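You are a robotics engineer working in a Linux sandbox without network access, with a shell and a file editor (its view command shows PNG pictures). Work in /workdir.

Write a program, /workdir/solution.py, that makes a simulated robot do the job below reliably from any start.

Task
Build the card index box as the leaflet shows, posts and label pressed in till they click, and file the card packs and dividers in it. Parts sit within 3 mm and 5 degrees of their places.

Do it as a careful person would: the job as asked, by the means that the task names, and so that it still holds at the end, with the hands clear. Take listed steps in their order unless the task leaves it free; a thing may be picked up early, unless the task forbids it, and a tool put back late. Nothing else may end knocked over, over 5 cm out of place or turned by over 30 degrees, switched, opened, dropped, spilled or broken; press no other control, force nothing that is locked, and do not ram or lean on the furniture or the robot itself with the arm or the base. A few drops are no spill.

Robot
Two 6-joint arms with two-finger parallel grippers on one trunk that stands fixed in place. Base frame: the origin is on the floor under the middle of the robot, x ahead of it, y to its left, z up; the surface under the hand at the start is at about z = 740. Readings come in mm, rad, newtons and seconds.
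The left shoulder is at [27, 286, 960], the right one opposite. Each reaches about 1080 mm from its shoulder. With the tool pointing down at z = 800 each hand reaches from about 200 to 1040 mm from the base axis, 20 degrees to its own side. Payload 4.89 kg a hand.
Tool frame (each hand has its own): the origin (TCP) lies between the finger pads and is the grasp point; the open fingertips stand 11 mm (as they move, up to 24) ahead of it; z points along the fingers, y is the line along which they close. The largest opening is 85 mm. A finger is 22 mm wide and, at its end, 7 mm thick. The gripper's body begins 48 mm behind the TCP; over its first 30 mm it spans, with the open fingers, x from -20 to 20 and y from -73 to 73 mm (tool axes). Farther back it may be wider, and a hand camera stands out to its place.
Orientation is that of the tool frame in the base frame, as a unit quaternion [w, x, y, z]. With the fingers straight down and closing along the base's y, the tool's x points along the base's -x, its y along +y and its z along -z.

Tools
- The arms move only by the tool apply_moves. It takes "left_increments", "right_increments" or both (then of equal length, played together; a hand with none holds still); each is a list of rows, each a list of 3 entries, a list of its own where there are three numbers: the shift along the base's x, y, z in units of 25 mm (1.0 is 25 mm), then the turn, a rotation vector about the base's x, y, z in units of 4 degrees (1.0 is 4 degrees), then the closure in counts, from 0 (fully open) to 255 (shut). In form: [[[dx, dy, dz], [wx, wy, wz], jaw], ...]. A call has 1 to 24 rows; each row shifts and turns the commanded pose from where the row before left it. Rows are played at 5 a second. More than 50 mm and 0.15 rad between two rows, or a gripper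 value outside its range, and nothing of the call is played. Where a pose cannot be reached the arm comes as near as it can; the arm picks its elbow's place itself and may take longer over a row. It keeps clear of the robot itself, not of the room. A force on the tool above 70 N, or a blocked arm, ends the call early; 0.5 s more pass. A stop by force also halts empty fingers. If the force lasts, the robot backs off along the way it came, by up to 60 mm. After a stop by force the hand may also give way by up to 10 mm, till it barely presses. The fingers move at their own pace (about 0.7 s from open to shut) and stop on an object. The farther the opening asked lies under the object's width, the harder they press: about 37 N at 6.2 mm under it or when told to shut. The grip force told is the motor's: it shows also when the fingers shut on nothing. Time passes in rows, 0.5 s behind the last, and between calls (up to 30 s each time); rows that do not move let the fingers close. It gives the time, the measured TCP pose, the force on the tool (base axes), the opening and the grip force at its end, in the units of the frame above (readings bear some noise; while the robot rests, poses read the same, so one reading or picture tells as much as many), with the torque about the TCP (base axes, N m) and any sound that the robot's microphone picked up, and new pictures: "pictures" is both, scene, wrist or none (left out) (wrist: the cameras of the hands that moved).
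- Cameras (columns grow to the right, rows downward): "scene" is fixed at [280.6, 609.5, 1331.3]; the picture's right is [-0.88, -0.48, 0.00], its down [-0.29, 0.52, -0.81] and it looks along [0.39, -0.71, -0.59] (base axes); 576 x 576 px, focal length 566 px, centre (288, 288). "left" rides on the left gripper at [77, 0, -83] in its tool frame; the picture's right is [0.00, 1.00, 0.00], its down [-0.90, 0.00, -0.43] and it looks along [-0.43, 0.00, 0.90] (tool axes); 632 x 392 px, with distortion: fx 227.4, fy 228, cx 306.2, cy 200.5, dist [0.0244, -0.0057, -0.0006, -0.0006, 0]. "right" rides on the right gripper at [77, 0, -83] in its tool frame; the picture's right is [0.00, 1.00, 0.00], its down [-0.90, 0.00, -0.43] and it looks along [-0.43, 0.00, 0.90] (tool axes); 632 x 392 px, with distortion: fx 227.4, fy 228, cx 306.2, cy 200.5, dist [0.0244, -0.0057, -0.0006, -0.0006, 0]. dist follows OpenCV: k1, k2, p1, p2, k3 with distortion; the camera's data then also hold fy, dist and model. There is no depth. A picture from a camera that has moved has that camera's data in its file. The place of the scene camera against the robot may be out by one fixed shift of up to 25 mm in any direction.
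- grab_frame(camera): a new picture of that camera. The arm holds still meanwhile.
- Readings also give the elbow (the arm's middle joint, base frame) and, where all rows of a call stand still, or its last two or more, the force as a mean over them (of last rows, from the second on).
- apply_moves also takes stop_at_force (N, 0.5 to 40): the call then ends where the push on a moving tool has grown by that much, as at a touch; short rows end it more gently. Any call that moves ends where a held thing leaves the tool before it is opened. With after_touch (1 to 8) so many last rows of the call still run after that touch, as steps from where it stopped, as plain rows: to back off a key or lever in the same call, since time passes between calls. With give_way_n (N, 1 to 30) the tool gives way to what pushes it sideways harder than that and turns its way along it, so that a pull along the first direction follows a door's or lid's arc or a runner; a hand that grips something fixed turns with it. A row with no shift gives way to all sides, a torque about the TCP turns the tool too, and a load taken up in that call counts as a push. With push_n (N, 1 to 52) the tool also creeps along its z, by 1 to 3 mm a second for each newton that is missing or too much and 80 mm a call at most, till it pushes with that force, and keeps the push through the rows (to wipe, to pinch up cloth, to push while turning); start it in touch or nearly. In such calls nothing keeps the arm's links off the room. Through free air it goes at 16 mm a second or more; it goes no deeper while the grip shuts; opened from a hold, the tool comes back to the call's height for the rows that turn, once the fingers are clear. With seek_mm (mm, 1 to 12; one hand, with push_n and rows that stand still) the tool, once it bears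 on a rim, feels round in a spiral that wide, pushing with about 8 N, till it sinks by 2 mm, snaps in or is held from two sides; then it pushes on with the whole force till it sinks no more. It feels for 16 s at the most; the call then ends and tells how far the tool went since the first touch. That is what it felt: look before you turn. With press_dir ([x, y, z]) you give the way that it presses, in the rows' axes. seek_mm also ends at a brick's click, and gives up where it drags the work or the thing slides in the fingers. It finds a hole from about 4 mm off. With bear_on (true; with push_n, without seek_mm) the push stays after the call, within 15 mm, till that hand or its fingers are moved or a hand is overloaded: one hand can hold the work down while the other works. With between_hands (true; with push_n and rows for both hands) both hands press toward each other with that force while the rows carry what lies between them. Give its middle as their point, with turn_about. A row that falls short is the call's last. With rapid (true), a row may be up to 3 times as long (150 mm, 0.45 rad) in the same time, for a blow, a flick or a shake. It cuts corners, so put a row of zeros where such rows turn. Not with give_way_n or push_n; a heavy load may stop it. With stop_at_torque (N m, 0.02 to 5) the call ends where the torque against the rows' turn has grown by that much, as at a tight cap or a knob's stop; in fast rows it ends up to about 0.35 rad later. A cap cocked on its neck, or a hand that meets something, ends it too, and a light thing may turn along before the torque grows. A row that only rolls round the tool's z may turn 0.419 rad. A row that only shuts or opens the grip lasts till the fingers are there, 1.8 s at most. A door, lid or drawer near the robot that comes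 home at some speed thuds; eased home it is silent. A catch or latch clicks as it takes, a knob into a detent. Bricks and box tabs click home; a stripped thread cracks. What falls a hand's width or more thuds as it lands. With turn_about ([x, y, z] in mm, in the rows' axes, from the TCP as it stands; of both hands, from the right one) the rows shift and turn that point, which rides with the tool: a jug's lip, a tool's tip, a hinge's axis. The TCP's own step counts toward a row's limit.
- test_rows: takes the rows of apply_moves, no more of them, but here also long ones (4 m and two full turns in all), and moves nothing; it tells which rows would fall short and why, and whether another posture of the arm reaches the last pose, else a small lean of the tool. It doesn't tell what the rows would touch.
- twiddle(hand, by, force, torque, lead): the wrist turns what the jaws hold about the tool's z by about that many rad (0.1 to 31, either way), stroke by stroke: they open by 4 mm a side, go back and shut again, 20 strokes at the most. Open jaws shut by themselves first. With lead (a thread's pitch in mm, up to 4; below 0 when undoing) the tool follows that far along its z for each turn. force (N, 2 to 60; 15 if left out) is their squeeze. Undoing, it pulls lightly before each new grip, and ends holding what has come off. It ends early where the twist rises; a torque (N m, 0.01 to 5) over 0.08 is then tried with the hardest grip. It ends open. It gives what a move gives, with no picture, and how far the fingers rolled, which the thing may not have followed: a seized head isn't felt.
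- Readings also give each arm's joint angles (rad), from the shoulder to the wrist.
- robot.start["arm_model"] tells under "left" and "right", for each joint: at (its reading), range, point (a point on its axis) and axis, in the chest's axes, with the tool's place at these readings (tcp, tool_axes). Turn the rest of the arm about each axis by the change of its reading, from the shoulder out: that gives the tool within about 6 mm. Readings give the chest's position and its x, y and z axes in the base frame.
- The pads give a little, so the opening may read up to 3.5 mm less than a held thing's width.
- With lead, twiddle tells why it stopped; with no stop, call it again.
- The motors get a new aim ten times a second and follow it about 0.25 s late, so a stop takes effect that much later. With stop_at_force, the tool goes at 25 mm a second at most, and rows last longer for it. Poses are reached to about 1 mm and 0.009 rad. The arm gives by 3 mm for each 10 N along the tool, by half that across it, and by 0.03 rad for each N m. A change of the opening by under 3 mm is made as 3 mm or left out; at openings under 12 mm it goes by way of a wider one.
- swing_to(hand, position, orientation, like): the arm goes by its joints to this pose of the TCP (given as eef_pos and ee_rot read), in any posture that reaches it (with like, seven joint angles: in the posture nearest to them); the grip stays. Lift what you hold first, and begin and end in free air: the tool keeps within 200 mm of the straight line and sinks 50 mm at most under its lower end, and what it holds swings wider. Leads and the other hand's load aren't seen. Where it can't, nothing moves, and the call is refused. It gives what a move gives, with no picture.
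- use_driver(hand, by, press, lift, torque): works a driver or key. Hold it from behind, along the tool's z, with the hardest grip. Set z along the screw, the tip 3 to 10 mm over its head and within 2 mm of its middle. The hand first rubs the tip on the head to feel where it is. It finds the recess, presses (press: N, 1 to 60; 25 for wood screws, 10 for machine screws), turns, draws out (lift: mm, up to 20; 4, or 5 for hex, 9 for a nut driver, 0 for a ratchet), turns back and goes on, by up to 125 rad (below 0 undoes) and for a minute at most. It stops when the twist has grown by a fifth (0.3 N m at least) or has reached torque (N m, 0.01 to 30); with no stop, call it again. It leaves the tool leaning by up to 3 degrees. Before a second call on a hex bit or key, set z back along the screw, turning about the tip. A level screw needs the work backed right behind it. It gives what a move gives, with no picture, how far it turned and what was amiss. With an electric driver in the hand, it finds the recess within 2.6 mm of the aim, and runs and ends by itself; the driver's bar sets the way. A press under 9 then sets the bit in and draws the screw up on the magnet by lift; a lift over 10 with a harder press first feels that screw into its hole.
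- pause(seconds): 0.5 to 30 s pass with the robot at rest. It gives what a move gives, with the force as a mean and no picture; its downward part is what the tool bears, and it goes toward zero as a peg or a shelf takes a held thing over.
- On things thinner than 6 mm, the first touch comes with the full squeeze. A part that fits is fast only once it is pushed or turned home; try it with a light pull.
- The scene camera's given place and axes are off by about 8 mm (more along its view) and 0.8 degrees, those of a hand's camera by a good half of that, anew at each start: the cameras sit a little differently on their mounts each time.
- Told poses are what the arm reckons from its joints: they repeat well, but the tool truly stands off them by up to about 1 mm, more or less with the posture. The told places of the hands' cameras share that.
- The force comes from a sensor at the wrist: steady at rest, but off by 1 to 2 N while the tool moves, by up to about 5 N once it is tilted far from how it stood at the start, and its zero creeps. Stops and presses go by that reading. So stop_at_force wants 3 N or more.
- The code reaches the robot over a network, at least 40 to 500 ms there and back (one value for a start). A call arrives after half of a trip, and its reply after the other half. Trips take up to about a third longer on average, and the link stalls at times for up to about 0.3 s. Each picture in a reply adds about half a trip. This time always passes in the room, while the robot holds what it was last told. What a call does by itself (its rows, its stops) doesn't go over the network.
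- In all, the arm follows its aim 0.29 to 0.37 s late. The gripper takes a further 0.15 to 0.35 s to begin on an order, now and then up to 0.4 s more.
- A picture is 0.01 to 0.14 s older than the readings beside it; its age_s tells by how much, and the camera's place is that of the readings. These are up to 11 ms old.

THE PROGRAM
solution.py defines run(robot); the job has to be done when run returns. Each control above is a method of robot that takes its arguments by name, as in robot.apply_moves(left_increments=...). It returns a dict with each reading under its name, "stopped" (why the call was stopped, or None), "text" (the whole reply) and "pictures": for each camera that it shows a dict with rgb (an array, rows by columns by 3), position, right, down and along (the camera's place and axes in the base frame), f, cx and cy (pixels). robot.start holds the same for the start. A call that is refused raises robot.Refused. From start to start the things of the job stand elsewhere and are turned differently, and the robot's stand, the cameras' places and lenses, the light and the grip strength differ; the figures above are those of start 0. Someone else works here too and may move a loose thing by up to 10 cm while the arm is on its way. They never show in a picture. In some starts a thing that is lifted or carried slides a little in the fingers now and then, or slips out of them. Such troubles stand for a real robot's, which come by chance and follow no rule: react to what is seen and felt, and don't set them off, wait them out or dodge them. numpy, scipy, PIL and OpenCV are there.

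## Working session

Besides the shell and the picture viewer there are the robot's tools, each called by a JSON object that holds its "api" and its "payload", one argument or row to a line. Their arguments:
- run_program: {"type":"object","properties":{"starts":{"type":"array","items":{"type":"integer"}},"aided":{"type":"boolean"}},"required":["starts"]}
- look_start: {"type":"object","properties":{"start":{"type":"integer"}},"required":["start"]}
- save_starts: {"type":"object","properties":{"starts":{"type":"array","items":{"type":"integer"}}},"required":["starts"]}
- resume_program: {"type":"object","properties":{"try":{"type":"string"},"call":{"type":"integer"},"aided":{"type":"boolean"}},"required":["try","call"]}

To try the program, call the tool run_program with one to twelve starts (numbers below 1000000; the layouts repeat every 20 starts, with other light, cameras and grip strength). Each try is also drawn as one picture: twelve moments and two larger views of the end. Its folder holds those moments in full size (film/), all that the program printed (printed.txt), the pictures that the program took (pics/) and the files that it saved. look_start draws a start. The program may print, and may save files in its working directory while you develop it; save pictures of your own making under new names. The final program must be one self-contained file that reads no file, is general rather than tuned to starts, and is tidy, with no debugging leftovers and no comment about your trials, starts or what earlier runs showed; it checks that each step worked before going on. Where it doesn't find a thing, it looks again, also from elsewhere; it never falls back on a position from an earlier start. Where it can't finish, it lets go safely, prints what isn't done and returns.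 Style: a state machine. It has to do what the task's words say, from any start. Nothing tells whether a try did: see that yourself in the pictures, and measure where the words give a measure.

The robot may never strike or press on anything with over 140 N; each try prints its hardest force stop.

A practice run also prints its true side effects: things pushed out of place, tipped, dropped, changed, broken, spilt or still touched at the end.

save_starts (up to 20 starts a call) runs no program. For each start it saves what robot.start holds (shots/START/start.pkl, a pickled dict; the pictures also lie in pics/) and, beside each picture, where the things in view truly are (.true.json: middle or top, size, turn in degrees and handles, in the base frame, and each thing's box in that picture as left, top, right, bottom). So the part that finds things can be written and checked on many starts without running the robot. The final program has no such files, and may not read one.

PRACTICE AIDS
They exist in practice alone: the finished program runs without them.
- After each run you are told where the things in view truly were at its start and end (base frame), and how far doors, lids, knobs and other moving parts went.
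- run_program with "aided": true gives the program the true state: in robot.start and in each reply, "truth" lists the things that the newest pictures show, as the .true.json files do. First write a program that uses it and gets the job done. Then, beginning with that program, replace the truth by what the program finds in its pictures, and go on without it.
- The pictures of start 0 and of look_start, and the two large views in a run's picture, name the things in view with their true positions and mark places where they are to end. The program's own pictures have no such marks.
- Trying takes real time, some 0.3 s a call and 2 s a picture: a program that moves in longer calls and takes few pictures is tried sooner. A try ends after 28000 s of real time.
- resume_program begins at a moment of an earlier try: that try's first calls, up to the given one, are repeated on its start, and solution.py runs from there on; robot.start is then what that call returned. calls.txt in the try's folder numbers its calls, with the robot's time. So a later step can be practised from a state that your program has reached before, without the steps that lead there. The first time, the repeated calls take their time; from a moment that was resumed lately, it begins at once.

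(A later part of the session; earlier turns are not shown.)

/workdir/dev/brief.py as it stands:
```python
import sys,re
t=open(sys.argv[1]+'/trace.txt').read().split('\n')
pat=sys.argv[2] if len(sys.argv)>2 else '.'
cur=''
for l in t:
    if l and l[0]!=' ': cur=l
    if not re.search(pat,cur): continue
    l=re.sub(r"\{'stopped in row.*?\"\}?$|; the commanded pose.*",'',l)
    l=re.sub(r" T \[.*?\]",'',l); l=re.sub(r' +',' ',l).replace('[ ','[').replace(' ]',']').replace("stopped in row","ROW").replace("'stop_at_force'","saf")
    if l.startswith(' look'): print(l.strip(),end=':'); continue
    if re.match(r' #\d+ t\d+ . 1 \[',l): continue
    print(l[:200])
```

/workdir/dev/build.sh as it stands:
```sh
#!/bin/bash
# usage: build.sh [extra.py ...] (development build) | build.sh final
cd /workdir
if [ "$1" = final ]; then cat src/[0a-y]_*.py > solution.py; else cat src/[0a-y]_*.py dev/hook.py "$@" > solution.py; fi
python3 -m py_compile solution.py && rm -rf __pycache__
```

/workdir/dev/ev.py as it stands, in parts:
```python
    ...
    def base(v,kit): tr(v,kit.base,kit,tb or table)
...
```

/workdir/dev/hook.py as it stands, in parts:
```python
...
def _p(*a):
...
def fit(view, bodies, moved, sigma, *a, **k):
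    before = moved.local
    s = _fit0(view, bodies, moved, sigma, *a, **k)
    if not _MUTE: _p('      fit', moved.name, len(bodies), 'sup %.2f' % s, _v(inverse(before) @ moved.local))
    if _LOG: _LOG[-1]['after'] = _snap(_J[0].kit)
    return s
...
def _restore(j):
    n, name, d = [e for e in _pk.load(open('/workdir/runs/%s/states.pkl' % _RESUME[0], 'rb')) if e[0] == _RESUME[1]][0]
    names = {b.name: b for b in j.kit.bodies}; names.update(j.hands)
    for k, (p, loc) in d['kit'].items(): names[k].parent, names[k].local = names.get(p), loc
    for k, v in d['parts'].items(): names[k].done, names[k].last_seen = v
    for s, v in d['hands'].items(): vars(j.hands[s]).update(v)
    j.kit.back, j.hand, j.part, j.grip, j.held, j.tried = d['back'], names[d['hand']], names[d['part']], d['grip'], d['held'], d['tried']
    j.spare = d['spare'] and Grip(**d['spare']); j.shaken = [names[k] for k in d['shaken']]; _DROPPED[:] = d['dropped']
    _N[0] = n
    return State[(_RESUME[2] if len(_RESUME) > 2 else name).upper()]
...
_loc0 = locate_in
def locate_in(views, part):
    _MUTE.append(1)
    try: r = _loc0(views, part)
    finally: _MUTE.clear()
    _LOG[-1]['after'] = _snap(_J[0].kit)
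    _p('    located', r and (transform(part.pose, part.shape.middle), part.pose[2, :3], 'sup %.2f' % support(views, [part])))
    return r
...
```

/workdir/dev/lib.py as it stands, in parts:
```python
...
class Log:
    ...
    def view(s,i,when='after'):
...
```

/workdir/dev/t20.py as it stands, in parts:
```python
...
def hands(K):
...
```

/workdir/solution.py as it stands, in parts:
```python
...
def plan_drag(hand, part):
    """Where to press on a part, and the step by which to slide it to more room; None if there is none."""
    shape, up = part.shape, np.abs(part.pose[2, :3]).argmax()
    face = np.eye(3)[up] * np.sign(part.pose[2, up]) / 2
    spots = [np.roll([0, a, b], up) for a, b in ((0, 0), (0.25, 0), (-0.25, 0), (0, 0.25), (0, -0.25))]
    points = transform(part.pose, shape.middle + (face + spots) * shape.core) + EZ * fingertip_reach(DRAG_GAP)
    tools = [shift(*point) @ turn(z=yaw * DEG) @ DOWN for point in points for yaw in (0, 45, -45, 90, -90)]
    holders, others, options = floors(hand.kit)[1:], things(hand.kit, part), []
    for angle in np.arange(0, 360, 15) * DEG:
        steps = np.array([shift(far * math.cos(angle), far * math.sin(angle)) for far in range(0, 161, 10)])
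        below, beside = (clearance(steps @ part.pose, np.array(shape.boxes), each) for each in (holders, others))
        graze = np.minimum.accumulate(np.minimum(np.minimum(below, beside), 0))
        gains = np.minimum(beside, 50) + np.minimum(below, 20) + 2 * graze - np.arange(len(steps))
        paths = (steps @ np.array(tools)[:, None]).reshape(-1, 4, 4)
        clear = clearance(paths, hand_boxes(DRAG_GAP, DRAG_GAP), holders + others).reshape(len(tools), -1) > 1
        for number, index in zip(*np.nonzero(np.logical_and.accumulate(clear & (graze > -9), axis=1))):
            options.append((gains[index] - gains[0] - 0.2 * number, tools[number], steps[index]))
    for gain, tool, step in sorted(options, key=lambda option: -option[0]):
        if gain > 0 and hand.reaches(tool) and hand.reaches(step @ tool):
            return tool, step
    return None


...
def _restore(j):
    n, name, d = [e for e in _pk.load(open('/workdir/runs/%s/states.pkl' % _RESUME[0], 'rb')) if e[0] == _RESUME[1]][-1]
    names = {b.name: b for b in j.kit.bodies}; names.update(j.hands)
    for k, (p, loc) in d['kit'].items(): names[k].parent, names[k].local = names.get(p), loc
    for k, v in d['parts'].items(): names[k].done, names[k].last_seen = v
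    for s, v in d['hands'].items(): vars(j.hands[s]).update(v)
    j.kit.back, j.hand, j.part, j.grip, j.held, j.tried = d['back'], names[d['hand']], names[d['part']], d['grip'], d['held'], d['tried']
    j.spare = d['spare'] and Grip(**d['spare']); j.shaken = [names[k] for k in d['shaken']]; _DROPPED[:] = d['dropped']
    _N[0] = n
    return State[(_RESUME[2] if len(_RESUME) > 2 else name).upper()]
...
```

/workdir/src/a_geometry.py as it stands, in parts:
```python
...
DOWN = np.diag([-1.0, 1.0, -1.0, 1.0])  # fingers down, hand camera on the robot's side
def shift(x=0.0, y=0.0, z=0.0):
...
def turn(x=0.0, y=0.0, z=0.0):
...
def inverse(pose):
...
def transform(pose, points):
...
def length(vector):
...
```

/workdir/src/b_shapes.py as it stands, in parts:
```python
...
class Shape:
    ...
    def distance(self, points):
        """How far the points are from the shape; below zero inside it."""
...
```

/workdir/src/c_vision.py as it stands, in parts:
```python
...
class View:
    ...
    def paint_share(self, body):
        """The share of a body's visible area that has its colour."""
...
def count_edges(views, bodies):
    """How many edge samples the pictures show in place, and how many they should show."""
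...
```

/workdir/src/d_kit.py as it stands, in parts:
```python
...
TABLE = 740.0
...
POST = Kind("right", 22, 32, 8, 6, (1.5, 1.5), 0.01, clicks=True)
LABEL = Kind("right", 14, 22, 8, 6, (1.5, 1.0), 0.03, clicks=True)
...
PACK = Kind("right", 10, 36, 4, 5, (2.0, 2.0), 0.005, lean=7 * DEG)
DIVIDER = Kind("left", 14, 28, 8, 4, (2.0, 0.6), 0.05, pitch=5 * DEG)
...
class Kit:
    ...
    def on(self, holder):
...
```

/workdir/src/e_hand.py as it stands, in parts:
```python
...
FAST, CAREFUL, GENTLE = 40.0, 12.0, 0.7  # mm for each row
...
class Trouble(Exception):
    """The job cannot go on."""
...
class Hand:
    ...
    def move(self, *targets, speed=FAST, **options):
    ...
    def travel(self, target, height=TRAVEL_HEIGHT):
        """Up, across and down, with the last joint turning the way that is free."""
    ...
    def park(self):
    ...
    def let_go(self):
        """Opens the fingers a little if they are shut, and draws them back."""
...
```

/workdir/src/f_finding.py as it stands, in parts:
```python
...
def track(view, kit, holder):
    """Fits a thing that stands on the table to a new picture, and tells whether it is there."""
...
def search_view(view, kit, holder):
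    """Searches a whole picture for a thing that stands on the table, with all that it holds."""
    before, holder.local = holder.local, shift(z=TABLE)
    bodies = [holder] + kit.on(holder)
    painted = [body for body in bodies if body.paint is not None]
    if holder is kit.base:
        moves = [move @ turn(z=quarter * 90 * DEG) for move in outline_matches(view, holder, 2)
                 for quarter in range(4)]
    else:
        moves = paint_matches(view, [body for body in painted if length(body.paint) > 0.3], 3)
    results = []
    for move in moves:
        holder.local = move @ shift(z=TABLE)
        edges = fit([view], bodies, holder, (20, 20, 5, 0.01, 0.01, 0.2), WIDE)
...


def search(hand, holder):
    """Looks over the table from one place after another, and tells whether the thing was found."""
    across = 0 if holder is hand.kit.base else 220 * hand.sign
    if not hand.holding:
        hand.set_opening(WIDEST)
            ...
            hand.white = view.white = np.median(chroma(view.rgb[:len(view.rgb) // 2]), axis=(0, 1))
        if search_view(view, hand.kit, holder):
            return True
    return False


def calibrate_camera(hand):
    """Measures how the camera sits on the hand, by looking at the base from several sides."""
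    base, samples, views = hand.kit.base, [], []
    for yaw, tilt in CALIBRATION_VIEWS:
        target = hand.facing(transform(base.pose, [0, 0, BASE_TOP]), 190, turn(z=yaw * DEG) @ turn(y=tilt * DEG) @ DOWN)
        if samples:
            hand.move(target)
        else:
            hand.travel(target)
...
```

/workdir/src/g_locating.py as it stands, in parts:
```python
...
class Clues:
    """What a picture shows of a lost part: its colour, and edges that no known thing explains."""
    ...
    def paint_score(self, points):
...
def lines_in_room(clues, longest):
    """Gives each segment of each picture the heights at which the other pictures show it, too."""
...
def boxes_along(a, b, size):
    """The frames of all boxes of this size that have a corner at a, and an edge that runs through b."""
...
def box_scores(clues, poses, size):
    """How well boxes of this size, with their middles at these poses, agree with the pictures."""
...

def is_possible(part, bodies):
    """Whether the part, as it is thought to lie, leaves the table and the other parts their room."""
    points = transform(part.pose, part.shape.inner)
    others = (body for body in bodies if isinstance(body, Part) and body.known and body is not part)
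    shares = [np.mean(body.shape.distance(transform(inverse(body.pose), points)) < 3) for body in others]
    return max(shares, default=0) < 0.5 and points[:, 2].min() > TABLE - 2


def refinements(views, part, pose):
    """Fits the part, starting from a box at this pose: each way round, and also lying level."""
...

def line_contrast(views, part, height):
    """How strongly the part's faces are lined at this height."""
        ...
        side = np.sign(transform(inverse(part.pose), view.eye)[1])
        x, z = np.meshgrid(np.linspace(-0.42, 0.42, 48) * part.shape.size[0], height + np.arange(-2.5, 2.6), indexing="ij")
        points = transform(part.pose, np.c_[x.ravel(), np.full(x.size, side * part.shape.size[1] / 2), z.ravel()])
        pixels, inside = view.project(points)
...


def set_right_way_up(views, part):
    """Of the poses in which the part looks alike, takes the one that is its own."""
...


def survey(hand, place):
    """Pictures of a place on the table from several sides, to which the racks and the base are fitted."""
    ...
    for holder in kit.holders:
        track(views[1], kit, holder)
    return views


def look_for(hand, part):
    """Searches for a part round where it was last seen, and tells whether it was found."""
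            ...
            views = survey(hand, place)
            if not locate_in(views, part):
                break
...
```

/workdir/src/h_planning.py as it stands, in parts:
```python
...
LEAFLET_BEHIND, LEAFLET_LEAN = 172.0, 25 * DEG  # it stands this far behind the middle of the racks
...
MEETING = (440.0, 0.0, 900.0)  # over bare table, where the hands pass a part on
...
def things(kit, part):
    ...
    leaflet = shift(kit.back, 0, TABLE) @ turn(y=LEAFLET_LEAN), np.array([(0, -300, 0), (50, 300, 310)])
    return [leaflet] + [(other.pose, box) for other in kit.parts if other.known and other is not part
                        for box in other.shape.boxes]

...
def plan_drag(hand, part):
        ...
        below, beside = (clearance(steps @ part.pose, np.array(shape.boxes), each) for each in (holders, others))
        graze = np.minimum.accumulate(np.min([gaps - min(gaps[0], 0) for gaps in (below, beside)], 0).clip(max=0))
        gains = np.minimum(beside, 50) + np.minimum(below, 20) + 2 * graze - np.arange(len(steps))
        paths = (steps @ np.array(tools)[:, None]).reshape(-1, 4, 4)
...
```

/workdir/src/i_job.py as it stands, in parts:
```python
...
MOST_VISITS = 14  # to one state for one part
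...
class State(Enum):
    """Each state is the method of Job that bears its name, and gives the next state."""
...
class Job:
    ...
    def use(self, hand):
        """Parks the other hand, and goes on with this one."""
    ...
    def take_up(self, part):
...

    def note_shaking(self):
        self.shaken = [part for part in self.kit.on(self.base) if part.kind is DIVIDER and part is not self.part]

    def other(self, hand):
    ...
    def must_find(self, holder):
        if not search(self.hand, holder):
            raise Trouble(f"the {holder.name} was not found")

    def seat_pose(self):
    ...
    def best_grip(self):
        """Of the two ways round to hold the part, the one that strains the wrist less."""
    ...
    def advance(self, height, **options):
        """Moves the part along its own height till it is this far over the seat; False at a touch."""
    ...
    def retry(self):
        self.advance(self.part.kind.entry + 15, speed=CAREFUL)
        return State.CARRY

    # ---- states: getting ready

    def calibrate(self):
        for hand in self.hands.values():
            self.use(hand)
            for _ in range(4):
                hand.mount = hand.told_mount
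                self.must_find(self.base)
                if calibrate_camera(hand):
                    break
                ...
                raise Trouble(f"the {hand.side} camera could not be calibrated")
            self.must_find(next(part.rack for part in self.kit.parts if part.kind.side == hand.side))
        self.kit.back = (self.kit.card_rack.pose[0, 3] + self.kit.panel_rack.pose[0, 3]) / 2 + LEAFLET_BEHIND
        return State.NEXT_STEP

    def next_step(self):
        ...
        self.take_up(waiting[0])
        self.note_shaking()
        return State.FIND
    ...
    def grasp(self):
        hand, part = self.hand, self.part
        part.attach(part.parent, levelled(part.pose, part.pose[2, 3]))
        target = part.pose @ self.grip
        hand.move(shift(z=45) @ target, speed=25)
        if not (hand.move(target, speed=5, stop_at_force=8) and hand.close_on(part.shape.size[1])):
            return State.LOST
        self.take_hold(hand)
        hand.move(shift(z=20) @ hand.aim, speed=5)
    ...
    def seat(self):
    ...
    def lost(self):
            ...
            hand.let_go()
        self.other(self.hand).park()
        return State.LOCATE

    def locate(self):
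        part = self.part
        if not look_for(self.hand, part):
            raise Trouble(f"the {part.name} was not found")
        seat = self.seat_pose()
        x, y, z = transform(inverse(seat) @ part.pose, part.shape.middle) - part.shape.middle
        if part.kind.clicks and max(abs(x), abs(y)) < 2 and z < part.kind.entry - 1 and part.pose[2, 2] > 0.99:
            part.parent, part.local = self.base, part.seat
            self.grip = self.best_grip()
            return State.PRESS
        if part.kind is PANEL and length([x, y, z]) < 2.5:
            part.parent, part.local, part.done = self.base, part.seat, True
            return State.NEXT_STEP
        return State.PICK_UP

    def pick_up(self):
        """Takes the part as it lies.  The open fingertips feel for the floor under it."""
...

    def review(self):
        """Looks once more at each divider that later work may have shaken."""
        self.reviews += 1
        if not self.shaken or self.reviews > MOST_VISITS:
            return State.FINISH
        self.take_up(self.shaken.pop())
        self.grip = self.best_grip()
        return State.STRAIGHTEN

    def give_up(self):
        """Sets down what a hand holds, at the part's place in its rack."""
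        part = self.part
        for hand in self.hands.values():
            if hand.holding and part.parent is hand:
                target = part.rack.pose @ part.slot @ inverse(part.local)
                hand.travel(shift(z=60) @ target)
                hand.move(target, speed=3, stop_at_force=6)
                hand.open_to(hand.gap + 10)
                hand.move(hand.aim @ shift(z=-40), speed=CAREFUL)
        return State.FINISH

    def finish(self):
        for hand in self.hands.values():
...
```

{"api": "resume_program", "payload": {
  "try": "028_start12",
  "call": 130,
  "aided": true
}}

```text
start 12: the program ran to its end; ended at 316 s after 2 calls; force stops 0; side effects: none; picture: runs/029_start12/film.png
truly, at the start (base frame, mm): index box base middle [644.0, 3.0, 748.0], turned 20.0 degrees; long box panel middle [530.0, 255.0, 775.0], turned -90.0 degrees; short box panel middle [572.0, 255.0, 775.0], turned -90.0 degrees; long box panel middle [614.0, 255.0, 775.0], turned -90.0 degrees; short box panel middle [656.0, 255.0, 775.0], turned -90.0 degrees; red divider middle [695.0, 255.0, 795.0], turned -90.0 degrees; blue divider middle [737.0, 255.0, 795.0], turned -90.0 degrees; green divider middle [779.0, 255.0, 795.0], turned -90.0 degrees; pink card pack middle [770.0, -240.0, 784.0], turned -95.0 degrees; blue card pack middle [714.0, -235.0, 784.0], turned -95.0 degrees; green card pack middle [659.0, -230.0, 784.0], turned -95.0 degrees; grooved corner post middle [603.0, -159.0, 780.0], turned -95.0 degrees; grooved corner post middle [599.0, -203.0, 780.0], turned -95.0 degrees; grooved corner post middle [595.0, -247.0, 780.0], turned -95.0 degrees; grooved corner post middle [591.0, -291.0, 780.0], turned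 -95.0 degrees; brass label holder middle [539.0, -220.0, 763.0], turned -95.0 degrees
truly, at the end (base frame, mm): index box base middle [701.0, -5.0, 748.0], turned 22.0 degrees; long box panel middle [530.0, 255.0, 775.0], turned -90.0 degrees; short box panel middle [572.0, 255.0, 775.0], turned -90.0 degrees; long box panel middle [614.0, 255.0, 775.0], turned -90.0 degrees; short box panel middle [656.0, 255.0, 775.0], turned -90.0 degrees; red divider middle [695.0, 255.0, 795.0], turned -90.0 degrees; blue divider middle [737.0, 255.0, 795.0], turned -90.0 degrees; green divider middle [779.0, 255.0, 795.0], turned -90.0 degrees; pink card pack middle [770.0, -240.0, 784.0], turned -95.0 degrees; blue card pack middle [714.0, -235.0, 784.0], turned -95.0 degrees; green card pack middle [659.0, -230.0, 784.0], turned -95.0 degrees; grooved corner post middle [606.0, 31.0, 782.0], turned 22.0 degrees; grooved corner post middle [599.0, -203.0, 780.0], turned -95.0 degrees; grooved corner post middle [595.0, -247.0, 780.0], turned -95.0 degrees; grooved corner post middle [591.0, -291.0, 780.0], turned -95.0 degrees; brass label holder middle [641.0, -127.0, 751.0], turned -3.0 degrees
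Not done: label holder, red divider.
cpu 0 s, 132 calls, 0 looks
```

```bash
cd /workdir; python3 - <<'E'
p='src/h_planning.py'; s=open(p).read()
s=s.replace("""        graze = np.minimum.accumulate(np.minimum(np.minimum(below, beside), 0))
""","""        graze = np.minimum.accumulate(np.min([gaps - min(gaps[0], 0) for gaps in (below, beside)], 0).clip(max=0))
""")
open(p,'w').write(s)
p='dev/hook.py'; s=open(p).read()
s=s.replace("if e[0] == _RESUME[1]][-1]","if e[0] == _RESUME[1]][0]")
open(p,'w').write(s)
E
cd dev; python3 t22.py 24,37,39,40; cd ..; cat dev/m.py; dev/build.sh dev/inj.py dev/m.py
```

```text
24 green divider grip None drag (array([709.46, 148.51, 779.05]), -90, array([-160.,    0.,    0.])) 0.4 0.8 then (np.float64(80.0), True)
37 green divider grip None drag (array([795.71, 200.02, 784.32]), 180, array([-25. , -43.3,   0. ])) 0.4 0.8 then (np.float64(80.0), True)
39 pink pack grip None drag (array([ 802.02, -214.28,  799.83]), 180, array([ -60.  , -103.92,    0.  ])) 0.4 0.8 then (np.float64(76.0), True)
40 red divider grip None drag (array([642.63, 124.63, 781.77]), 180, array([-160.,    0.,    0.])) 0.4 0.8 then None
_CAP=500; _RESUME=('028_start12',130); DROP=('post 1','label','red divider'); SKIP=('post 2','post 3','post 4','panel','pack','green div','blue div'); SHARE=(0.2,0.6)
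```

{"api": "resume_program", "payload": {
  "try": "028_start12",
  "call": 130,
  "aided": true
}}

```text
start 12: the program ran to its end; ended at 650 s after 140 calls; force stops 0; side effects: none; picture: runs/030_start12/film.png
truly, at the start (base frame, mm): index box base middle [644.0, 3.0, 748.0], turned 20.0 degrees; long box panel middle [530.0, 255.0, 775.0], turned -90.0 degrees; short box panel middle [572.0, 255.0, 775.0], turned -90.0 degrees; long box panel middle [614.0, 255.0, 775.0], turned -90.0 degrees; short box panel middle [656.0, 255.0, 775.0], turned -90.0 degrees; red divider middle [695.0, 255.0, 795.0], turned -90.0 degrees; blue divider middle [737.0, 255.0, 795.0], turned -90.0 degrees; green divider middle [779.0, 255.0, 795.0], turned -90.0 degrees; pink card pack middle [770.0, -240.0, 784.0], turned -95.0 degrees; blue card pack middle [714.0, -235.0, 784.0], turned -95.0 degrees; green card pack middle [659.0, -230.0, 784.0], turned -95.0 degrees; grooved corner post middle [603.0, -159.0, 780.0], turned -95.0 degrees; grooved corner post middle [599.0, -203.0, 780.0], turned -95.0 degrees; grooved corner post middle [595.0, -247.0, 780.0], turned -95.0 degrees; grooved corner post middle [591.0, -291.0, 780.0], turned -95.0 degrees; brass label holder middle [539.0, -220.0, 763.0], turned -95.0 degrees
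truly, at the end (base frame, mm): index box base middle [700.0, -6.0, 748.0], turned 21.0 degrees; long box panel middle [530.0, 255.0, 775.0], turned -90.0 degrees; short box panel middle [572.0, 255.0, 775.0], turned -90.0 degrees; long box panel middle [614.0, 255.0, 775.0], turned -90.0 degrees; short box panel middle [655.0, 255.0, 775.0], turned -90.0 degrees; red divider middle [715.0, -45.0, 797.0], turned 21.0 degrees; blue divider middle [737.0, 255.0, 795.0], turned -90.0 degrees; green divider middle [779.0, 255.0, 795.0], turned -90.0 degrees; pink card pack middle [770.0, -240.0, 784.0], turned -95.0 degrees; blue card pack middle [714.0, -235.0, 784.0], turned -95.0 degrees; green card pack middle [659.0, -230.0, 784.0], turned -95.0 degrees; grooved corner post middle [605.0, 32.0, 782.0], turned 21.0 degrees; grooved corner post middle [599.0, -203.0, 780.0], turned -95.0 degrees; grooved corner post middle [595.0, -247.0, 780.0], turned -95.0 degrees; grooved corner post middle [591.0, -291.0, 780.0], turned -95.0 degrees; brass label holder middle [727.0, -75.0, 765.0], turned -159.0 degrees
The box is built and filled.
cpu 27 s, 270 calls, 23 looks
```

```bash
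cd /workdir; python3 - <<'E'
p='dev/hook.py'; s=open(p).read()
s=s.replace("    if not _MUTE: _p('      fit'","    if not _MUTE: _p('      fit'")
open(p,'w').write(s)
p='dev/brief.py'; s=open(p).read()
s=s.replace("    if l.startswith(' look')","    if re.match(r' fit (base|card|panel)',l) and len(sys.argv)<4: continue\n    if l.startswith(' look')")
open(p,'w').write(s)
E
python3 dev/flow.py 030; python3 dev/brief.py runs/030_start12 '^(PICK|SHOW|HAND|LAY|DRAG|GAUGE|ALIGN|FEEL)' | cut -c1-150 | head -130; grep -E "located|truth" runs/030_start12/trace.txt | head -30
```

```text
12 label holder:cpwy !LpwhCgAIfSRK | red divider:FG !LpwhCgAISRKuu | (review)end || The box is built and filled. cpu 27 s, 270 calls, 23 looks
PICK_UP label holder @130
 plan w50 o62 d4 tip [0. -2. 17.] tilt 2 clr 4.2 9.8 at [641.44 -125.44 769.84]
 #131 t316 r 19 [644.8 -128.3 889.3] e [0.14 -0.11 -0.7] F [-0.4 0.1 0.7] gap 62.4 0.0 
 #132 t321 r 9 {saf: 6} [641.9 -126. 783.3] e [0.08 -0.24 -0.53] F [-0.4 -0.3 0.4] gap 62.4 0.0 
 #134 t325 r 10 {saf: 4} [642.3 -125.7 764.9] e [0.98 -0.36 -0.43] F [0.1 -0.3 0.8] gap 62.4 0.1 
 #136 t329 r 4 [642.1 -125.6 767.2] e [0.73 -0.22 0.06] F [-0.6 0.2 0.9] gap 50.0 31.9 
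 #137 t331 r 8 {saf: 20} [642.1 -125.9 807.3] e [0.73 -0.52 0.16] F [-0.2 -0.3 -0.1] gap 50.0 31.5 
SHOW label holder @137
LAY_DOWN label holder @137
 #138 t336 r 21 [440.3 -0. 899.6] e [0.3 -0. -0.4] F [-0.8 0.4 0.4] gap 50.0 31.4 
 #139 t342 r 24 {saf: 4} [440.5 0.6 806.1] e [0.5 0.6 55.69] F [-0.2 0.3 0.5] gap 50.0 31.5 
 #140 t345 r 14 {saf: 4} [440.6 0.8 767.5] e [0.6 0.8 17.09] F [-0.3 0.4 1.2] gap 50.0 31.0 ROW 12 (right hand): touch
PICK_UP label holder @152
 plan w50 o62 d4 tip [0. -2. 17.] tilt 0 clr 1.5 105.1 at [441.9 1.2 760.94]
 #153 t376 r 10 [441.7 0.4 889.5] e [-0.3 -0.79 -0.5] F [-1. 0.2 0.5] gap 62.0 0.1 
 #154 t381 r 10 {saf: 6} [441.5 1.1 775.] e [-0.41 -0.1 0.06] F [0.1 -0.3 0.4] gap 62.0 0.1 
 #156 t385 r 10 {saf: 4} [441.4 1.1 758.5] e [-0.5 -0.1 2.06] F [-0.4 -0.2 1.1] gap 62.0 0.0 ROW 10 (right hand): touch
 #158 t388 r 4 [441.9 0.8 760.8] e [0.5 -0.3 0.49] F [-0.6 -0.5 3.5] gap 50.4 31.9 
 #159 t391 r 8 {saf: 20} [441.6 0.9 799.7] e [0.2 -0.2 -0.61] F [-0.6 0.7 -0.3] gap 50.4 31.6 
SHOW label holder @159
 #160 t396 r 24 [440.3 -13.7 913.6] e [0.3 0.02 -0.12] F [-3.1 1.3 1.5] gap 50.4 31.7 
 #161 t401 l 14 [438.8 125.1 954.5] e [-0.09 0.11 -0.32] F [-0.7 1.2 -0.6] gap 85.2 0.1 
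look 4: #163 t403 l 2 [439.1 89.1 989.8] e [0.21 -0.44 -0.28] F [-0.6 1.1 -1.1] gap 85.2 0.1 
look 5: #165 t406 l 2 [439. 54.2 1024.7] e [0.1 0.11 -0.64] F [-1.2 1.2 -0.5] gap 85.2 0.0 
look 6: fit label holder 1 sup 0.72 [0.13 0.96 -0.92 -0.13 0.39 -0.24]
 -> truth [-0.3 -0.3 0.2 0.6 45.] base [0.3 0.9 0. 0.5 0.]
HAND_OVER label holder @166
 #167 t409 l 5 [437.6 87.6 990.6] e [-0.19 -0.37 0.28] F [-0.6 0.5 -0.1] gap 18.8 0.1 
 #168 t411 l 7 [438.5 35.9 938.5] e [-0.38 -0.01 0.75] F [-0.9 1.4 -0.4] gap 18.8 0.0 
 #171 t416 l 9 {saf: 5} [439.6 18. 919.5] e [-0.03 0.57 0.42] F [-1. 1.3 -0.8] gap 18.8 0.1 
 #172 t418 l 4 [439.7 17.8 919.2] e [0.07 0.37 0.12] F [-0.6 0.2 -0.5] gap 5.2 28.9 
 #173 t420 r 4 [440.4 -13.4 912.9] e [0.4 0.32 -0.82] F [-3.4 1.7 1.5] gap 62.0 0.0 
 #174 t422 r 5 [439.8 -49.3 949.] e [-0.2 -0.23 -0.07] F [-3.4 1.3 0.6] gap 62.0 0.0 
 #175 t427 r 19 [600.2 -420.2 1120.1] e [0.2 -0.2 0.1] F [-0.1 0.5 0.1] gap 62.0 0.0 
GAUGE label holder @178
 #179 t439 l 8 {saf: 5} [729.9 -77.4 816.2] e [1.85 0.6 0.04] F [-0.4 0.1 0.7] gap 4.8 29.3 
 #180 t440 l 2 [727.6 -78.4 812.4] e [1.45 0. 0.27] F [0. 0.9 -0.1] gap 4.8 29.7 
 at [-0.59 -3.91 20.24 -0.25 0.04 -0.04]
 #181 t446 l 24 {saf: 4} [727.7 -78.4 800.3] e [1.54 0.07 4.41] F [0. 0.6 0.9] gap 4.8 29.2 ROW 23 (left hand): touch
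 at [-0.5 -3.94 8.14 -0.25 0.04 -0.04]
ALIGN label holder @181
 #182 t447 l 2 [727. -74. 807.6] e [0.24 0.74 -0.56] F [0.1 -0.2 -0.1] gap 4.8 29.4 
look 8: fit label holder 1 sup 0.69 [-0.24 -0.05 0. -0. 0.02 -0.01]
 -> off seat [-1.31 1.25 15.1 -0.05 -0.26 0.46]
 -> truth [0.9 -0.5 -0.2 0. 0.] base [0.6 -0.2 -0.1 0.5 0.]
FEEL label holder @187
 #188 t457 l 2 {'push_n': 8, 'seek_mm': 4} [727.3 -75.4 792.1] e [-0.9 -0.5 -7.1] F [0.6 0. 1.2] gap 4.8 29.2 ROW 2 (left hand): it sank and bears aga
 at [-0.22 -0.71 -0.09 -0.1 -0.33 -0.05]
PICK_UP red divider @212
 plan w80 o85 d4 tip [13. -3. 40.] tilt 0 clr 2.1 9.4 at [689.92 118.77 768.53]
 #213 t524 l 24 [689.4 119.2 946.5] e [-0.52 0.43 56.5] F [0.2 0.7 0.5] gap 85.2 0.0 
 #214 t525 l 2 [689.2 119.1 889.5] e [-0.72 0.33 -0.5] F [-0.3 0.2 0.] gap 85.2 0.0 
 #215 t530 l 9 {saf: 6} [689.5 119.1 782.2] e [-0.42 0.33 -0.33] F [0. 0.8 0.3] gap 85.2 0.1 
 #217 t534 l 9 {saf: 4} [689.3 119. 764.8] e [-0.62 0.23 0.23] F [-0.4 0.3 0.7] gap 85.2 0.0 
 #219 t537 l 4 [689.4 118.8 766.4] e [-0.52 0.03 0.57] F [-0.1 0.5 0.4] gap 80.0 31.9 
 #220 t540 l 8 {saf: 20} [689.3 118.9 805.7] e [-0.62 0.13 -0.13] F [-0.4 0.6 -0.6] gap 80.0 31.6 
SHOW red divider @220
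 #221 t545 l 24 [590.4 73.6 974.4] e [140.09 63.56 67.37] F [-0.2 0.7 -0.5] gap 80.0 32.0 
 #222 t551 l 24 [465.4 15.7 974.9] e [15.09 5.66 67.87] F [-0.4 0.6 -0.6] gap 80.0 32.4 
 #223 t553 l 5 [450.4 8.6 906.9] e [0.09 -1.44 -0.13] F [-1.2 0.7 -0.5] gap 80.0 31.9 
 #224 t557 r 14 [422. -91.8 1056.2] e [0.18 -0.96 0.64] F [-3.6 1. 1.] gap 85.2 0.1 
look 15: #226 t559 r 2 [430.7 -123.9 1020.7] e [-0.26 1.14 0.45] F [-3.6 1.4 1.3] gap 85.2 0.1 
look 16: #228 t562 r 2 [439.8 -159.2 984.7] e [-0.31 0.04 -0.25] F [-3.5 0.8 1.5] gap 85.2 0.0 
look 17: fit red divider 1 sup 0.92 [0.78 0.38 -0.85 0.09 -0.17 -1.39]
 -> truth [-0.2 0.5 0.6 -0.1 45.] base [1.5 0.9 0. -0.1 0.]
HAND_OVER red divider @229
 #230 t565 r 5 [430.2 -123.3 1020.1] e [-0.55 0.3 -0.22] F [-3.8 0.9 1.5] gap 16.4 0.0 
 #231 t567 r 7 [415.6 -72.8 968.] e [-1.49 0.27 -0.01] F [-2.8 0.7 1.2] gap 16.4 0.1 
 #234 t572 r 9 {saf: 5} [412.8 -54.7 950.5] e [-0.37 0.87 0.26] F [-3.5 0.9 1.6] gap 16.4 0.0 
 #235 t574 r 4 [412.9 -54.9 950.5] e [-0.27 0.67 0.26] F [-3.3 0.4 1.5] gap 2.0 25.5 
 #236 t576 l 4 [449.8 9.1 907.] e [-0.51 -0.94 -0.03] F [-1.2 1. -0.8] gap 85.2 0.1 
 #237 t577 l 5 [440.8 42.7 942.1] e [-0.36 -1.49 -0.28] F [-0.9 0.7 -1.4] gap 85.2 0.0 
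 #238 t583 l 24 [581.6 375.7 1103.9] e [-18.4 -44.3 -16.1] F [-0.4 0.3 -0.1] gap 85.2 0.1 
 #239 t585 l 4 [599.6 419.5 1120.7] e [-0.4 -0.5 0.7] F [-1. 0.2 -0.4] gap 85.2 0.1 
GAUGE red divider @241
 #242 t594 r 10 {saf: 5} [672.2 -66.1 881.5] e [0.06 -0.22 -0.33] F [-0.4 0.4 0.4] gap 2.0 25.7 
 #243 t596 r 2 [672.8 -65.4 877.9] e [0.2 -0.26 -0.23] F [-0.3 0.4 -0.2] gap 2.0 25.5 
 at [3.07 -3.51 20.05 -0.15 -4.83 -0.22]
 #244 t600 r 23 {saf: 4} [674.6 -65.8 865.9] e [0.73 -1.11 3.76] F [-0.2 0.7 1.3] gap 2.0 25.8 ROW 21 (right hand): touch
 at [4.61 -4.53 8.05 -0.15 -4.83 -0.22]
ALIGN red divider @244
 #245 t602 r 2 [671.5 -62. 873.5] e [-0.03 0.36 -0.36] F [-0.6 0.1 0.3] gap 2.0 25.7 
look 19: fit red divider 1 sup 0.93 [-0.28 0.07 -0.02 0.01 0.03 -0.01]
 -> off seat [2.96 0.21 21.8 0.02 -4.94 0.4]
 -> truth [-1.1 -0.5 -0.5 -0.4 5.] base [-0.7 0.4 0. -0. 0.]
    located (array([441.89,   1.2 , 741.55]), array([ 0.,  1., -0.]), 'sup 0.82')
  -> truth [-0.2  0.5  0.1  0.6 90. ] base [0.3 0.9 0.  0.5 0. ]
  -> truth [-0.3 -0.3  0.2  0.6 45. ] base [0.3 0.9 0.  0.5 0. ]
  -> truth [ 1.4 -0.3  0.6  0.   0. ] base [ 1.3 -0.3 -0.1  0.5  0. ]
  -> truth [ 0.9 -0.5 -0.2  0.   0. ] base [ 0.6 -0.2 -0.1  0.5  0. ]
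  -> truth [ 1.  -0.2 -0.1 -0.   0. ] base [ 0.8  0.1 -0.1 -0.   0. ]
  -> truth [-0.4  1.2 -0.   0.1  2. ] base [ 0.8  0.1 -0.1 -0.   0. ]
    located (array([680.4 , 126.96, 758.59]), array([-0.,  1., -0.]), 'sup 0.96')
  -> truth [ 0.5 -0.6 -1.6  0.7 91. ] base [ 1.5  0.9  0.  -0.1  0. ]
  -> truth [-0.2  0.5  0.6 -0.1 45. ] base [ 1.5  0.9  0.  -0.1  0. ]
  -> truth [-0.2  0.4 -0.1 -0.5  5. ] base [-0.1  0.6  0.  -0.1  0. ]
  -> truth [-1.1 -0.5 -0.5 -0.4  5. ] base [-0.7  0.4  0.  -0.   0. ]
  -> truth [-0.1 -5.3  0.   0.1  6. ] base [-0.2 -0.8  0.   0.1  0. ]
```

View /workdir/runs/030_start12/film.png

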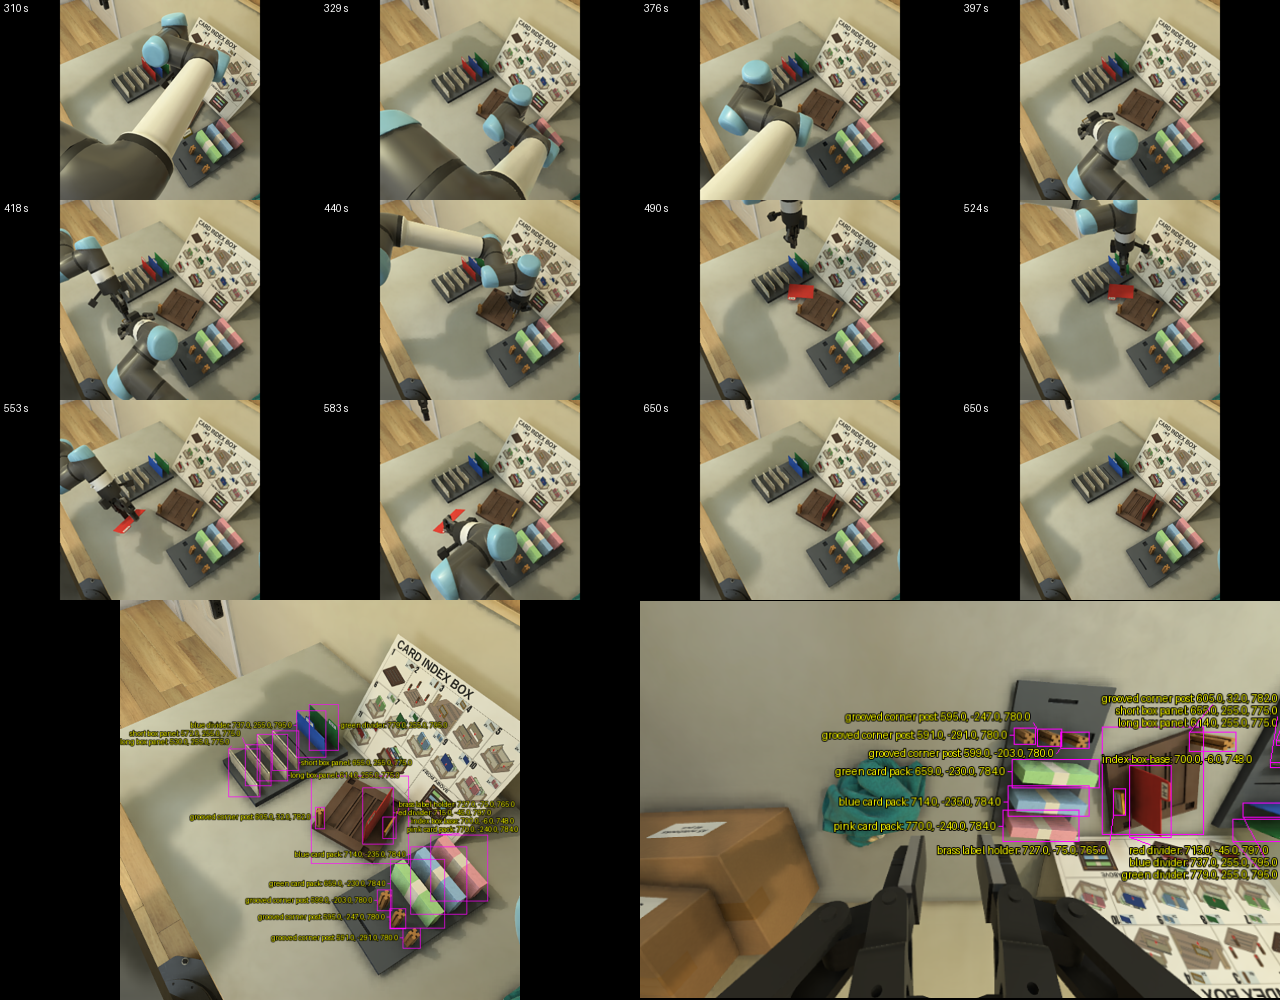

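```bash
cd /workdir; python3 - <<'E'
p='src/g_locating.py'; s=open(p).read()
a=s.index("def locate_in(views, part):"); b=s.index("def line_contrast(")
s=s[:a]+'''def likely_boxes(clues, size):
    """The poses, a little apart from each other, at which a box of this size agrees best with the pictures."""
    poses = np.array([pose for line in lines_in_room(clues, size.max()) for a, b in (line, line[::-1])
                      for pose in boxes_along(a, b, size)]).reshape(-1, 4, 4)
    scores = box_scores(clues, poses, size)
    for _ in range(min(14, len(poses))):
        pose = poses[scores.argmax()]
        scores[np.linalg.norm(poses[:, :3, 3] - pose[:3, 3], axis=1) < 4] = -np.inf
        yield pose


def locate_in(views, kit, part):
    """Searches some pictures for a part in any pose, and tells whether it was found."""
    part.parent, part.local = None, None
    clues, size, middle = [Clues(view, part) for view in views], part.shape.core, shift(*part.shape.middle)
    usual = (part.rack.pose @ part.slot, kit.base.pose @ part.seat, part.last_seen)
    results = [(0.0, None)]
    for pose in (*likely_boxes(clues, size), *(pose @ middle for pose in usual)):
        for edges, likelihood in refinements(views, part, pose):
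            paint = np.mean([each.paint_score(transform(part.pose, part.shape.inner)) for each in clues])
            if edges > 0.55 and paint > -0.05 and is_possible(part, kit):
                found, expected = count_edges(views, [part])
                score = box_scores(clues, (part.pose @ middle)[None], size)[0]
                results.append((likelihood * (score + (2 * found - expected) * part.shape.spacing), part.local))
    part.local = max(results, key=lambda result: result[0])[1]
    return part.known


'''+s[b:]
s=s.replace("def is_possible(part, bodies):","def is_possible(part, kit):")
s=s.replace("""    others = (body for body in bodies if isinstance(body, Part) and body.known and body is not part)
    shares = [np.mean(body.shape.distance(transform(inverse(body.pose), points)) < 3) for body in others]
""","""    shares = [np.mean(other.shape.distance(transform(inverse(other.pose), points)) < 3) for other in kit.others(part)]
""")
s=s.replace("""        x, z = np.meshgrid(np.linspace(-0.42, 0.42, 48) * part.shape.size[0], height + np.arange(-2.5, 2.6), indexing="ij")
""","""        z, x = np.meshgrid(height + np.arange(-2.5, 2.6), np.linspace(-0.42, 0.42, 48) * part.shape.size[0])
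""")
a=s.index("def set_right_way_up(views, part):"); b=s.index("def survey(")
s=s[:a]+'''def is_upside_down(views, part):
    """Whether a part whose ends look alike has its top where its foot is thought to be."""
    height, line, up = part.shape.size[2], part.shape.line, part.pose[:3, 2]
    if abs(up[2]) > 0.7:
        return up[2] < 0
    if line:
        return line_contrast(views, part, height - line) > line_contrast(views, part, line)
    if abs(up @ part.last_seen[:3, 2]) > 0.7:
        return up @ part.last_seen[:3, 2] < 0
    return up[:2] @ (transform(part.pose, part.shape.middle) - part.last_seen[:3, 3])[:2] < 0


def set_right_way_round(views, part):
    """Of the poses in which the part looks alike, takes the one that is most likely its own."""
    middle = shift(*part.shape.middle)
    if part.kind not in (DIVIDER, LABEL) and is_upside_down(views, part):
        part.local = part.pose @ middle @ turn(x=math.pi) @ inverse(middle)
    if not (part.kind is DIVIDER and part.grip_x) and np.trace((inverse(part.last_seen) @ part.pose)[:2, :2]) < 0:
        part.local = part.pose @ turn(z=math.pi)


'''+s[b:]
s=s.replace("""        track(views[1], kit, holder)
""","""        if not track(views[1], kit, holder):
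            search_view(views[1], kit, holder)
""")
s=s.replace("if not locate_in(views, part):","if not locate_in(views, hand.kit, part):").replace("set_right_way_up(views, part)","set_right_way_round(views, part)")
open(p,'w').write(s)

p='src/d_kit.py'; s=open(p).read()
s=s.rstrip('\n')+'''

    def others(self, part):
        return [other for other in self.parts if other.known and other is not part]


'''
open(p,'w').write(s)

p='src/h_planning.py'; s=open(p).read()
s=s.replace("""    return [leaflet] + [(other.pose, box) for other in kit.parts if other.known and other is not part
                        for box in other.shape.boxes]""","""    return [leaflet] + [(other.pose, box) for other in kit.others(part) for box in other.shape.boxes]""")
open(p,'w').write(s)

p='src/f_finding.py'; s=open(p).read()
s=s.replace("""    before, holder.local = holder.local, shift(z=TABLE)
    bodies = [holder] + kit.on(holder)
    painted = [body for body in bodies if body.paint is not None]
""","""    bodies = [holder] + kit.on(holder)
    painted = [body for body in bodies if body.paint is not None]
    if not painted:
        return False
    before, holder.local = holder.local, shift(z=TABLE)
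""")
s=s.replace('''    """Looks over the table from one place after another, and tells whether the thing was found."""
    across = 0 if holder is hand.kit.base else 220 * hand.sign
''','''    """Looks over the table from one place after another, and gives the view that shows the thing, if any."""
    across = 0 if holder is hand.kit.base else 220 * hand.sign
''')
s=s.replace("""        if search_view(view, hand.kit, holder):
            return True
    return False
""","""        if search_view(view, hand.kit, holder):
            return view
    return None


def note_loose_packs(view, kit):
    \"\"\"Finds the packs that stand on the table instead of in their rack.\"\"\"
    for pack in kit.on(kit.card_rack):
        if pack.kind is PACK and view.paint_share(pack) < 0.25:
            pack.parent = None
            if not search_view(view, kit, pack):
                pack.parent = pack.rack
""")
open(p,'w').write(s)

p='src/i_job.py'; s=open(p).read()
s=s.replace("""        if not search(self.hand, holder):
            raise Trouble(f"the {holder.name} was not found")
""","""        view = search(self.hand, holder)
        if view is None:
            raise Trouble(f"the {holder.name} was not found")
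        return view
""")
s=s.replace("""        for hand in self.hands.values():
            self.use(hand)
            for _ in range(4):""","""        kit = self.kit
        for hand, rack in ((self.hands["left"], kit.panel_rack), (self.hands["right"], kit.card_rack)):
            self.use(hand)
            for _ in range(4):""")
s=s.replace("""            self.must_find(next(part.rack for part in self.kit.parts if part.kind.side == hand.side))
        self.kit.back = (self.kit.card_rack.pose[0, 3] + self.kit.panel_rack.pose[0, 3]) / 2 + LEAFLET_BEHIND
""","""            view = self.must_find(rack)
        note_loose_packs(view, kit)
        kit.back = (kit.card_rack.pose[0, 3] + kit.panel_rack.pose[0, 3]) / 2 + LEAFLET_BEHIND
""")
s=s.replace("""        self.advance(self.part.kind.entry + 15, speed=CAREFUL)
        return State.CARRY
""","""        self.advance(self.part.kind.entry + 15, speed=CAREFUL)
        if self.visits[State.CARRY] % 2 == 0:
            search(self.hand, self.base)
        return State.CARRY

    def set_down(self, hand):
        \"\"\"Lowers what the hand holds till it touches the bare table.\"\"\"
        target = shift(*MEETING) @ DOWN
        hand.travel(target)
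        lowest = transform(self.part.pose, self.part.shape.points)[:, 2].min()
        hand.move(shift(z=TABLE - lowest - 20) @ target, speed=4, stop_at_force=4)
""")
s=s.replace("""    def note_shaking(self):
        self.shaken = [part for part in self.kit.on(self.base) if part.kind is DIVIDER and part is not self.part]
""","""    def note_shaking(self, *kinds):
        self.shaken = [part for part in self.kit.on(self.base)
                       if (part.kind in kinds or part in self.shaken) and part is not self.part]
""")
s=s.replace("self.note_shaking()","self.note_shaking(DIVIDER)")
a=s.index("    def locate(self):"); b=s.index("    def pick_up(self):")
s=s[:a]+'''    def locate(self):
        """Finds the part.  It may have fallen right into its seat."""
        part = self.part
        if not look_for(self.hand, part):
            raise Trouble(f"the {part.name} was not found")
        off = inverse(self.seat_pose()) @ part.pose
        square = part.kind is POST or (off[0, 0] if part.kind is DIVIDER and part.grip_x else abs(off[0, 0])) > 0.99
        sunk = off[2, 3] < (part.kind.entry - 1 if part.kind.clicks else 1.5)
        if not (square and sunk and length(off[:2, 3]) < 2.5 and off[2, 2] > 0.99):
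            return State.PICK_UP
        part.parent, part.local, part.done = self.base, part.seat, not part.kind.clicks
        self.grip, self.hand.clicked = self.best_grip(), False
        return State.PRESS if part.kind.clicks else State.STRAIGHTEN if part.kind is DIVIDER else State.NEXT_STEP

'''+s[b:]
s=s.replace("""        self.other(self.hand).park()
        return State.LOCATE
""","""        self.other(self.hand).park()
        self.note_shaking(DIVIDER, PACK)
        return State.LOCATE
""")
s=s.replace("""        hand, part = self.hand, self.part
        target = shift(*MEETING) @ DOWN
        hand.travel(target)
        lowest = transform(part.pose, part.shape.points)[:, 2].min()
        hand.move(shift(z=TABLE - lowest - 20) @ target, speed=4, stop_at_force=4)
        return State.LOST
""","""        self.set_down(self.hand)
        return State.LOST
""")
a=s.index("    def review(self):"); b=s.index("    def finish(self):")
s=s[:a]+'''    def review(self):
        """Looks once more at each part that later work may have shaken."""
        self.reviews += 1
        if not self.shaken or self.reviews > 2 * MOST_VISITS:
            return State.FINISH
        self.take_up(self.shaken.pop())
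        self.grip = self.best_grip()
        return State.CHECK

    def give_up(self):
        for hand in self.hands.values():
            if self.part is not None and self.part.parent is not hand:
                hand.let_go()
                hand.park()
        if self.part is not None and isinstance(self.part.parent, Hand):
            self.set_down(self.part.parent)
            self.part.parent.let_go()
        return State.FINISH

'''+s[b:]
open(p,'w').write(s)

p='dev/hook.py'; s=open(p).read()
s=s.replace("def locate_in(views, part):","def locate_in(views, kit, part):").replace("_loc0(views, part)","_loc0(views, kit, part)")
open(p,'w').write(s)
E
dev/build.sh
```

```text
(no output)
```

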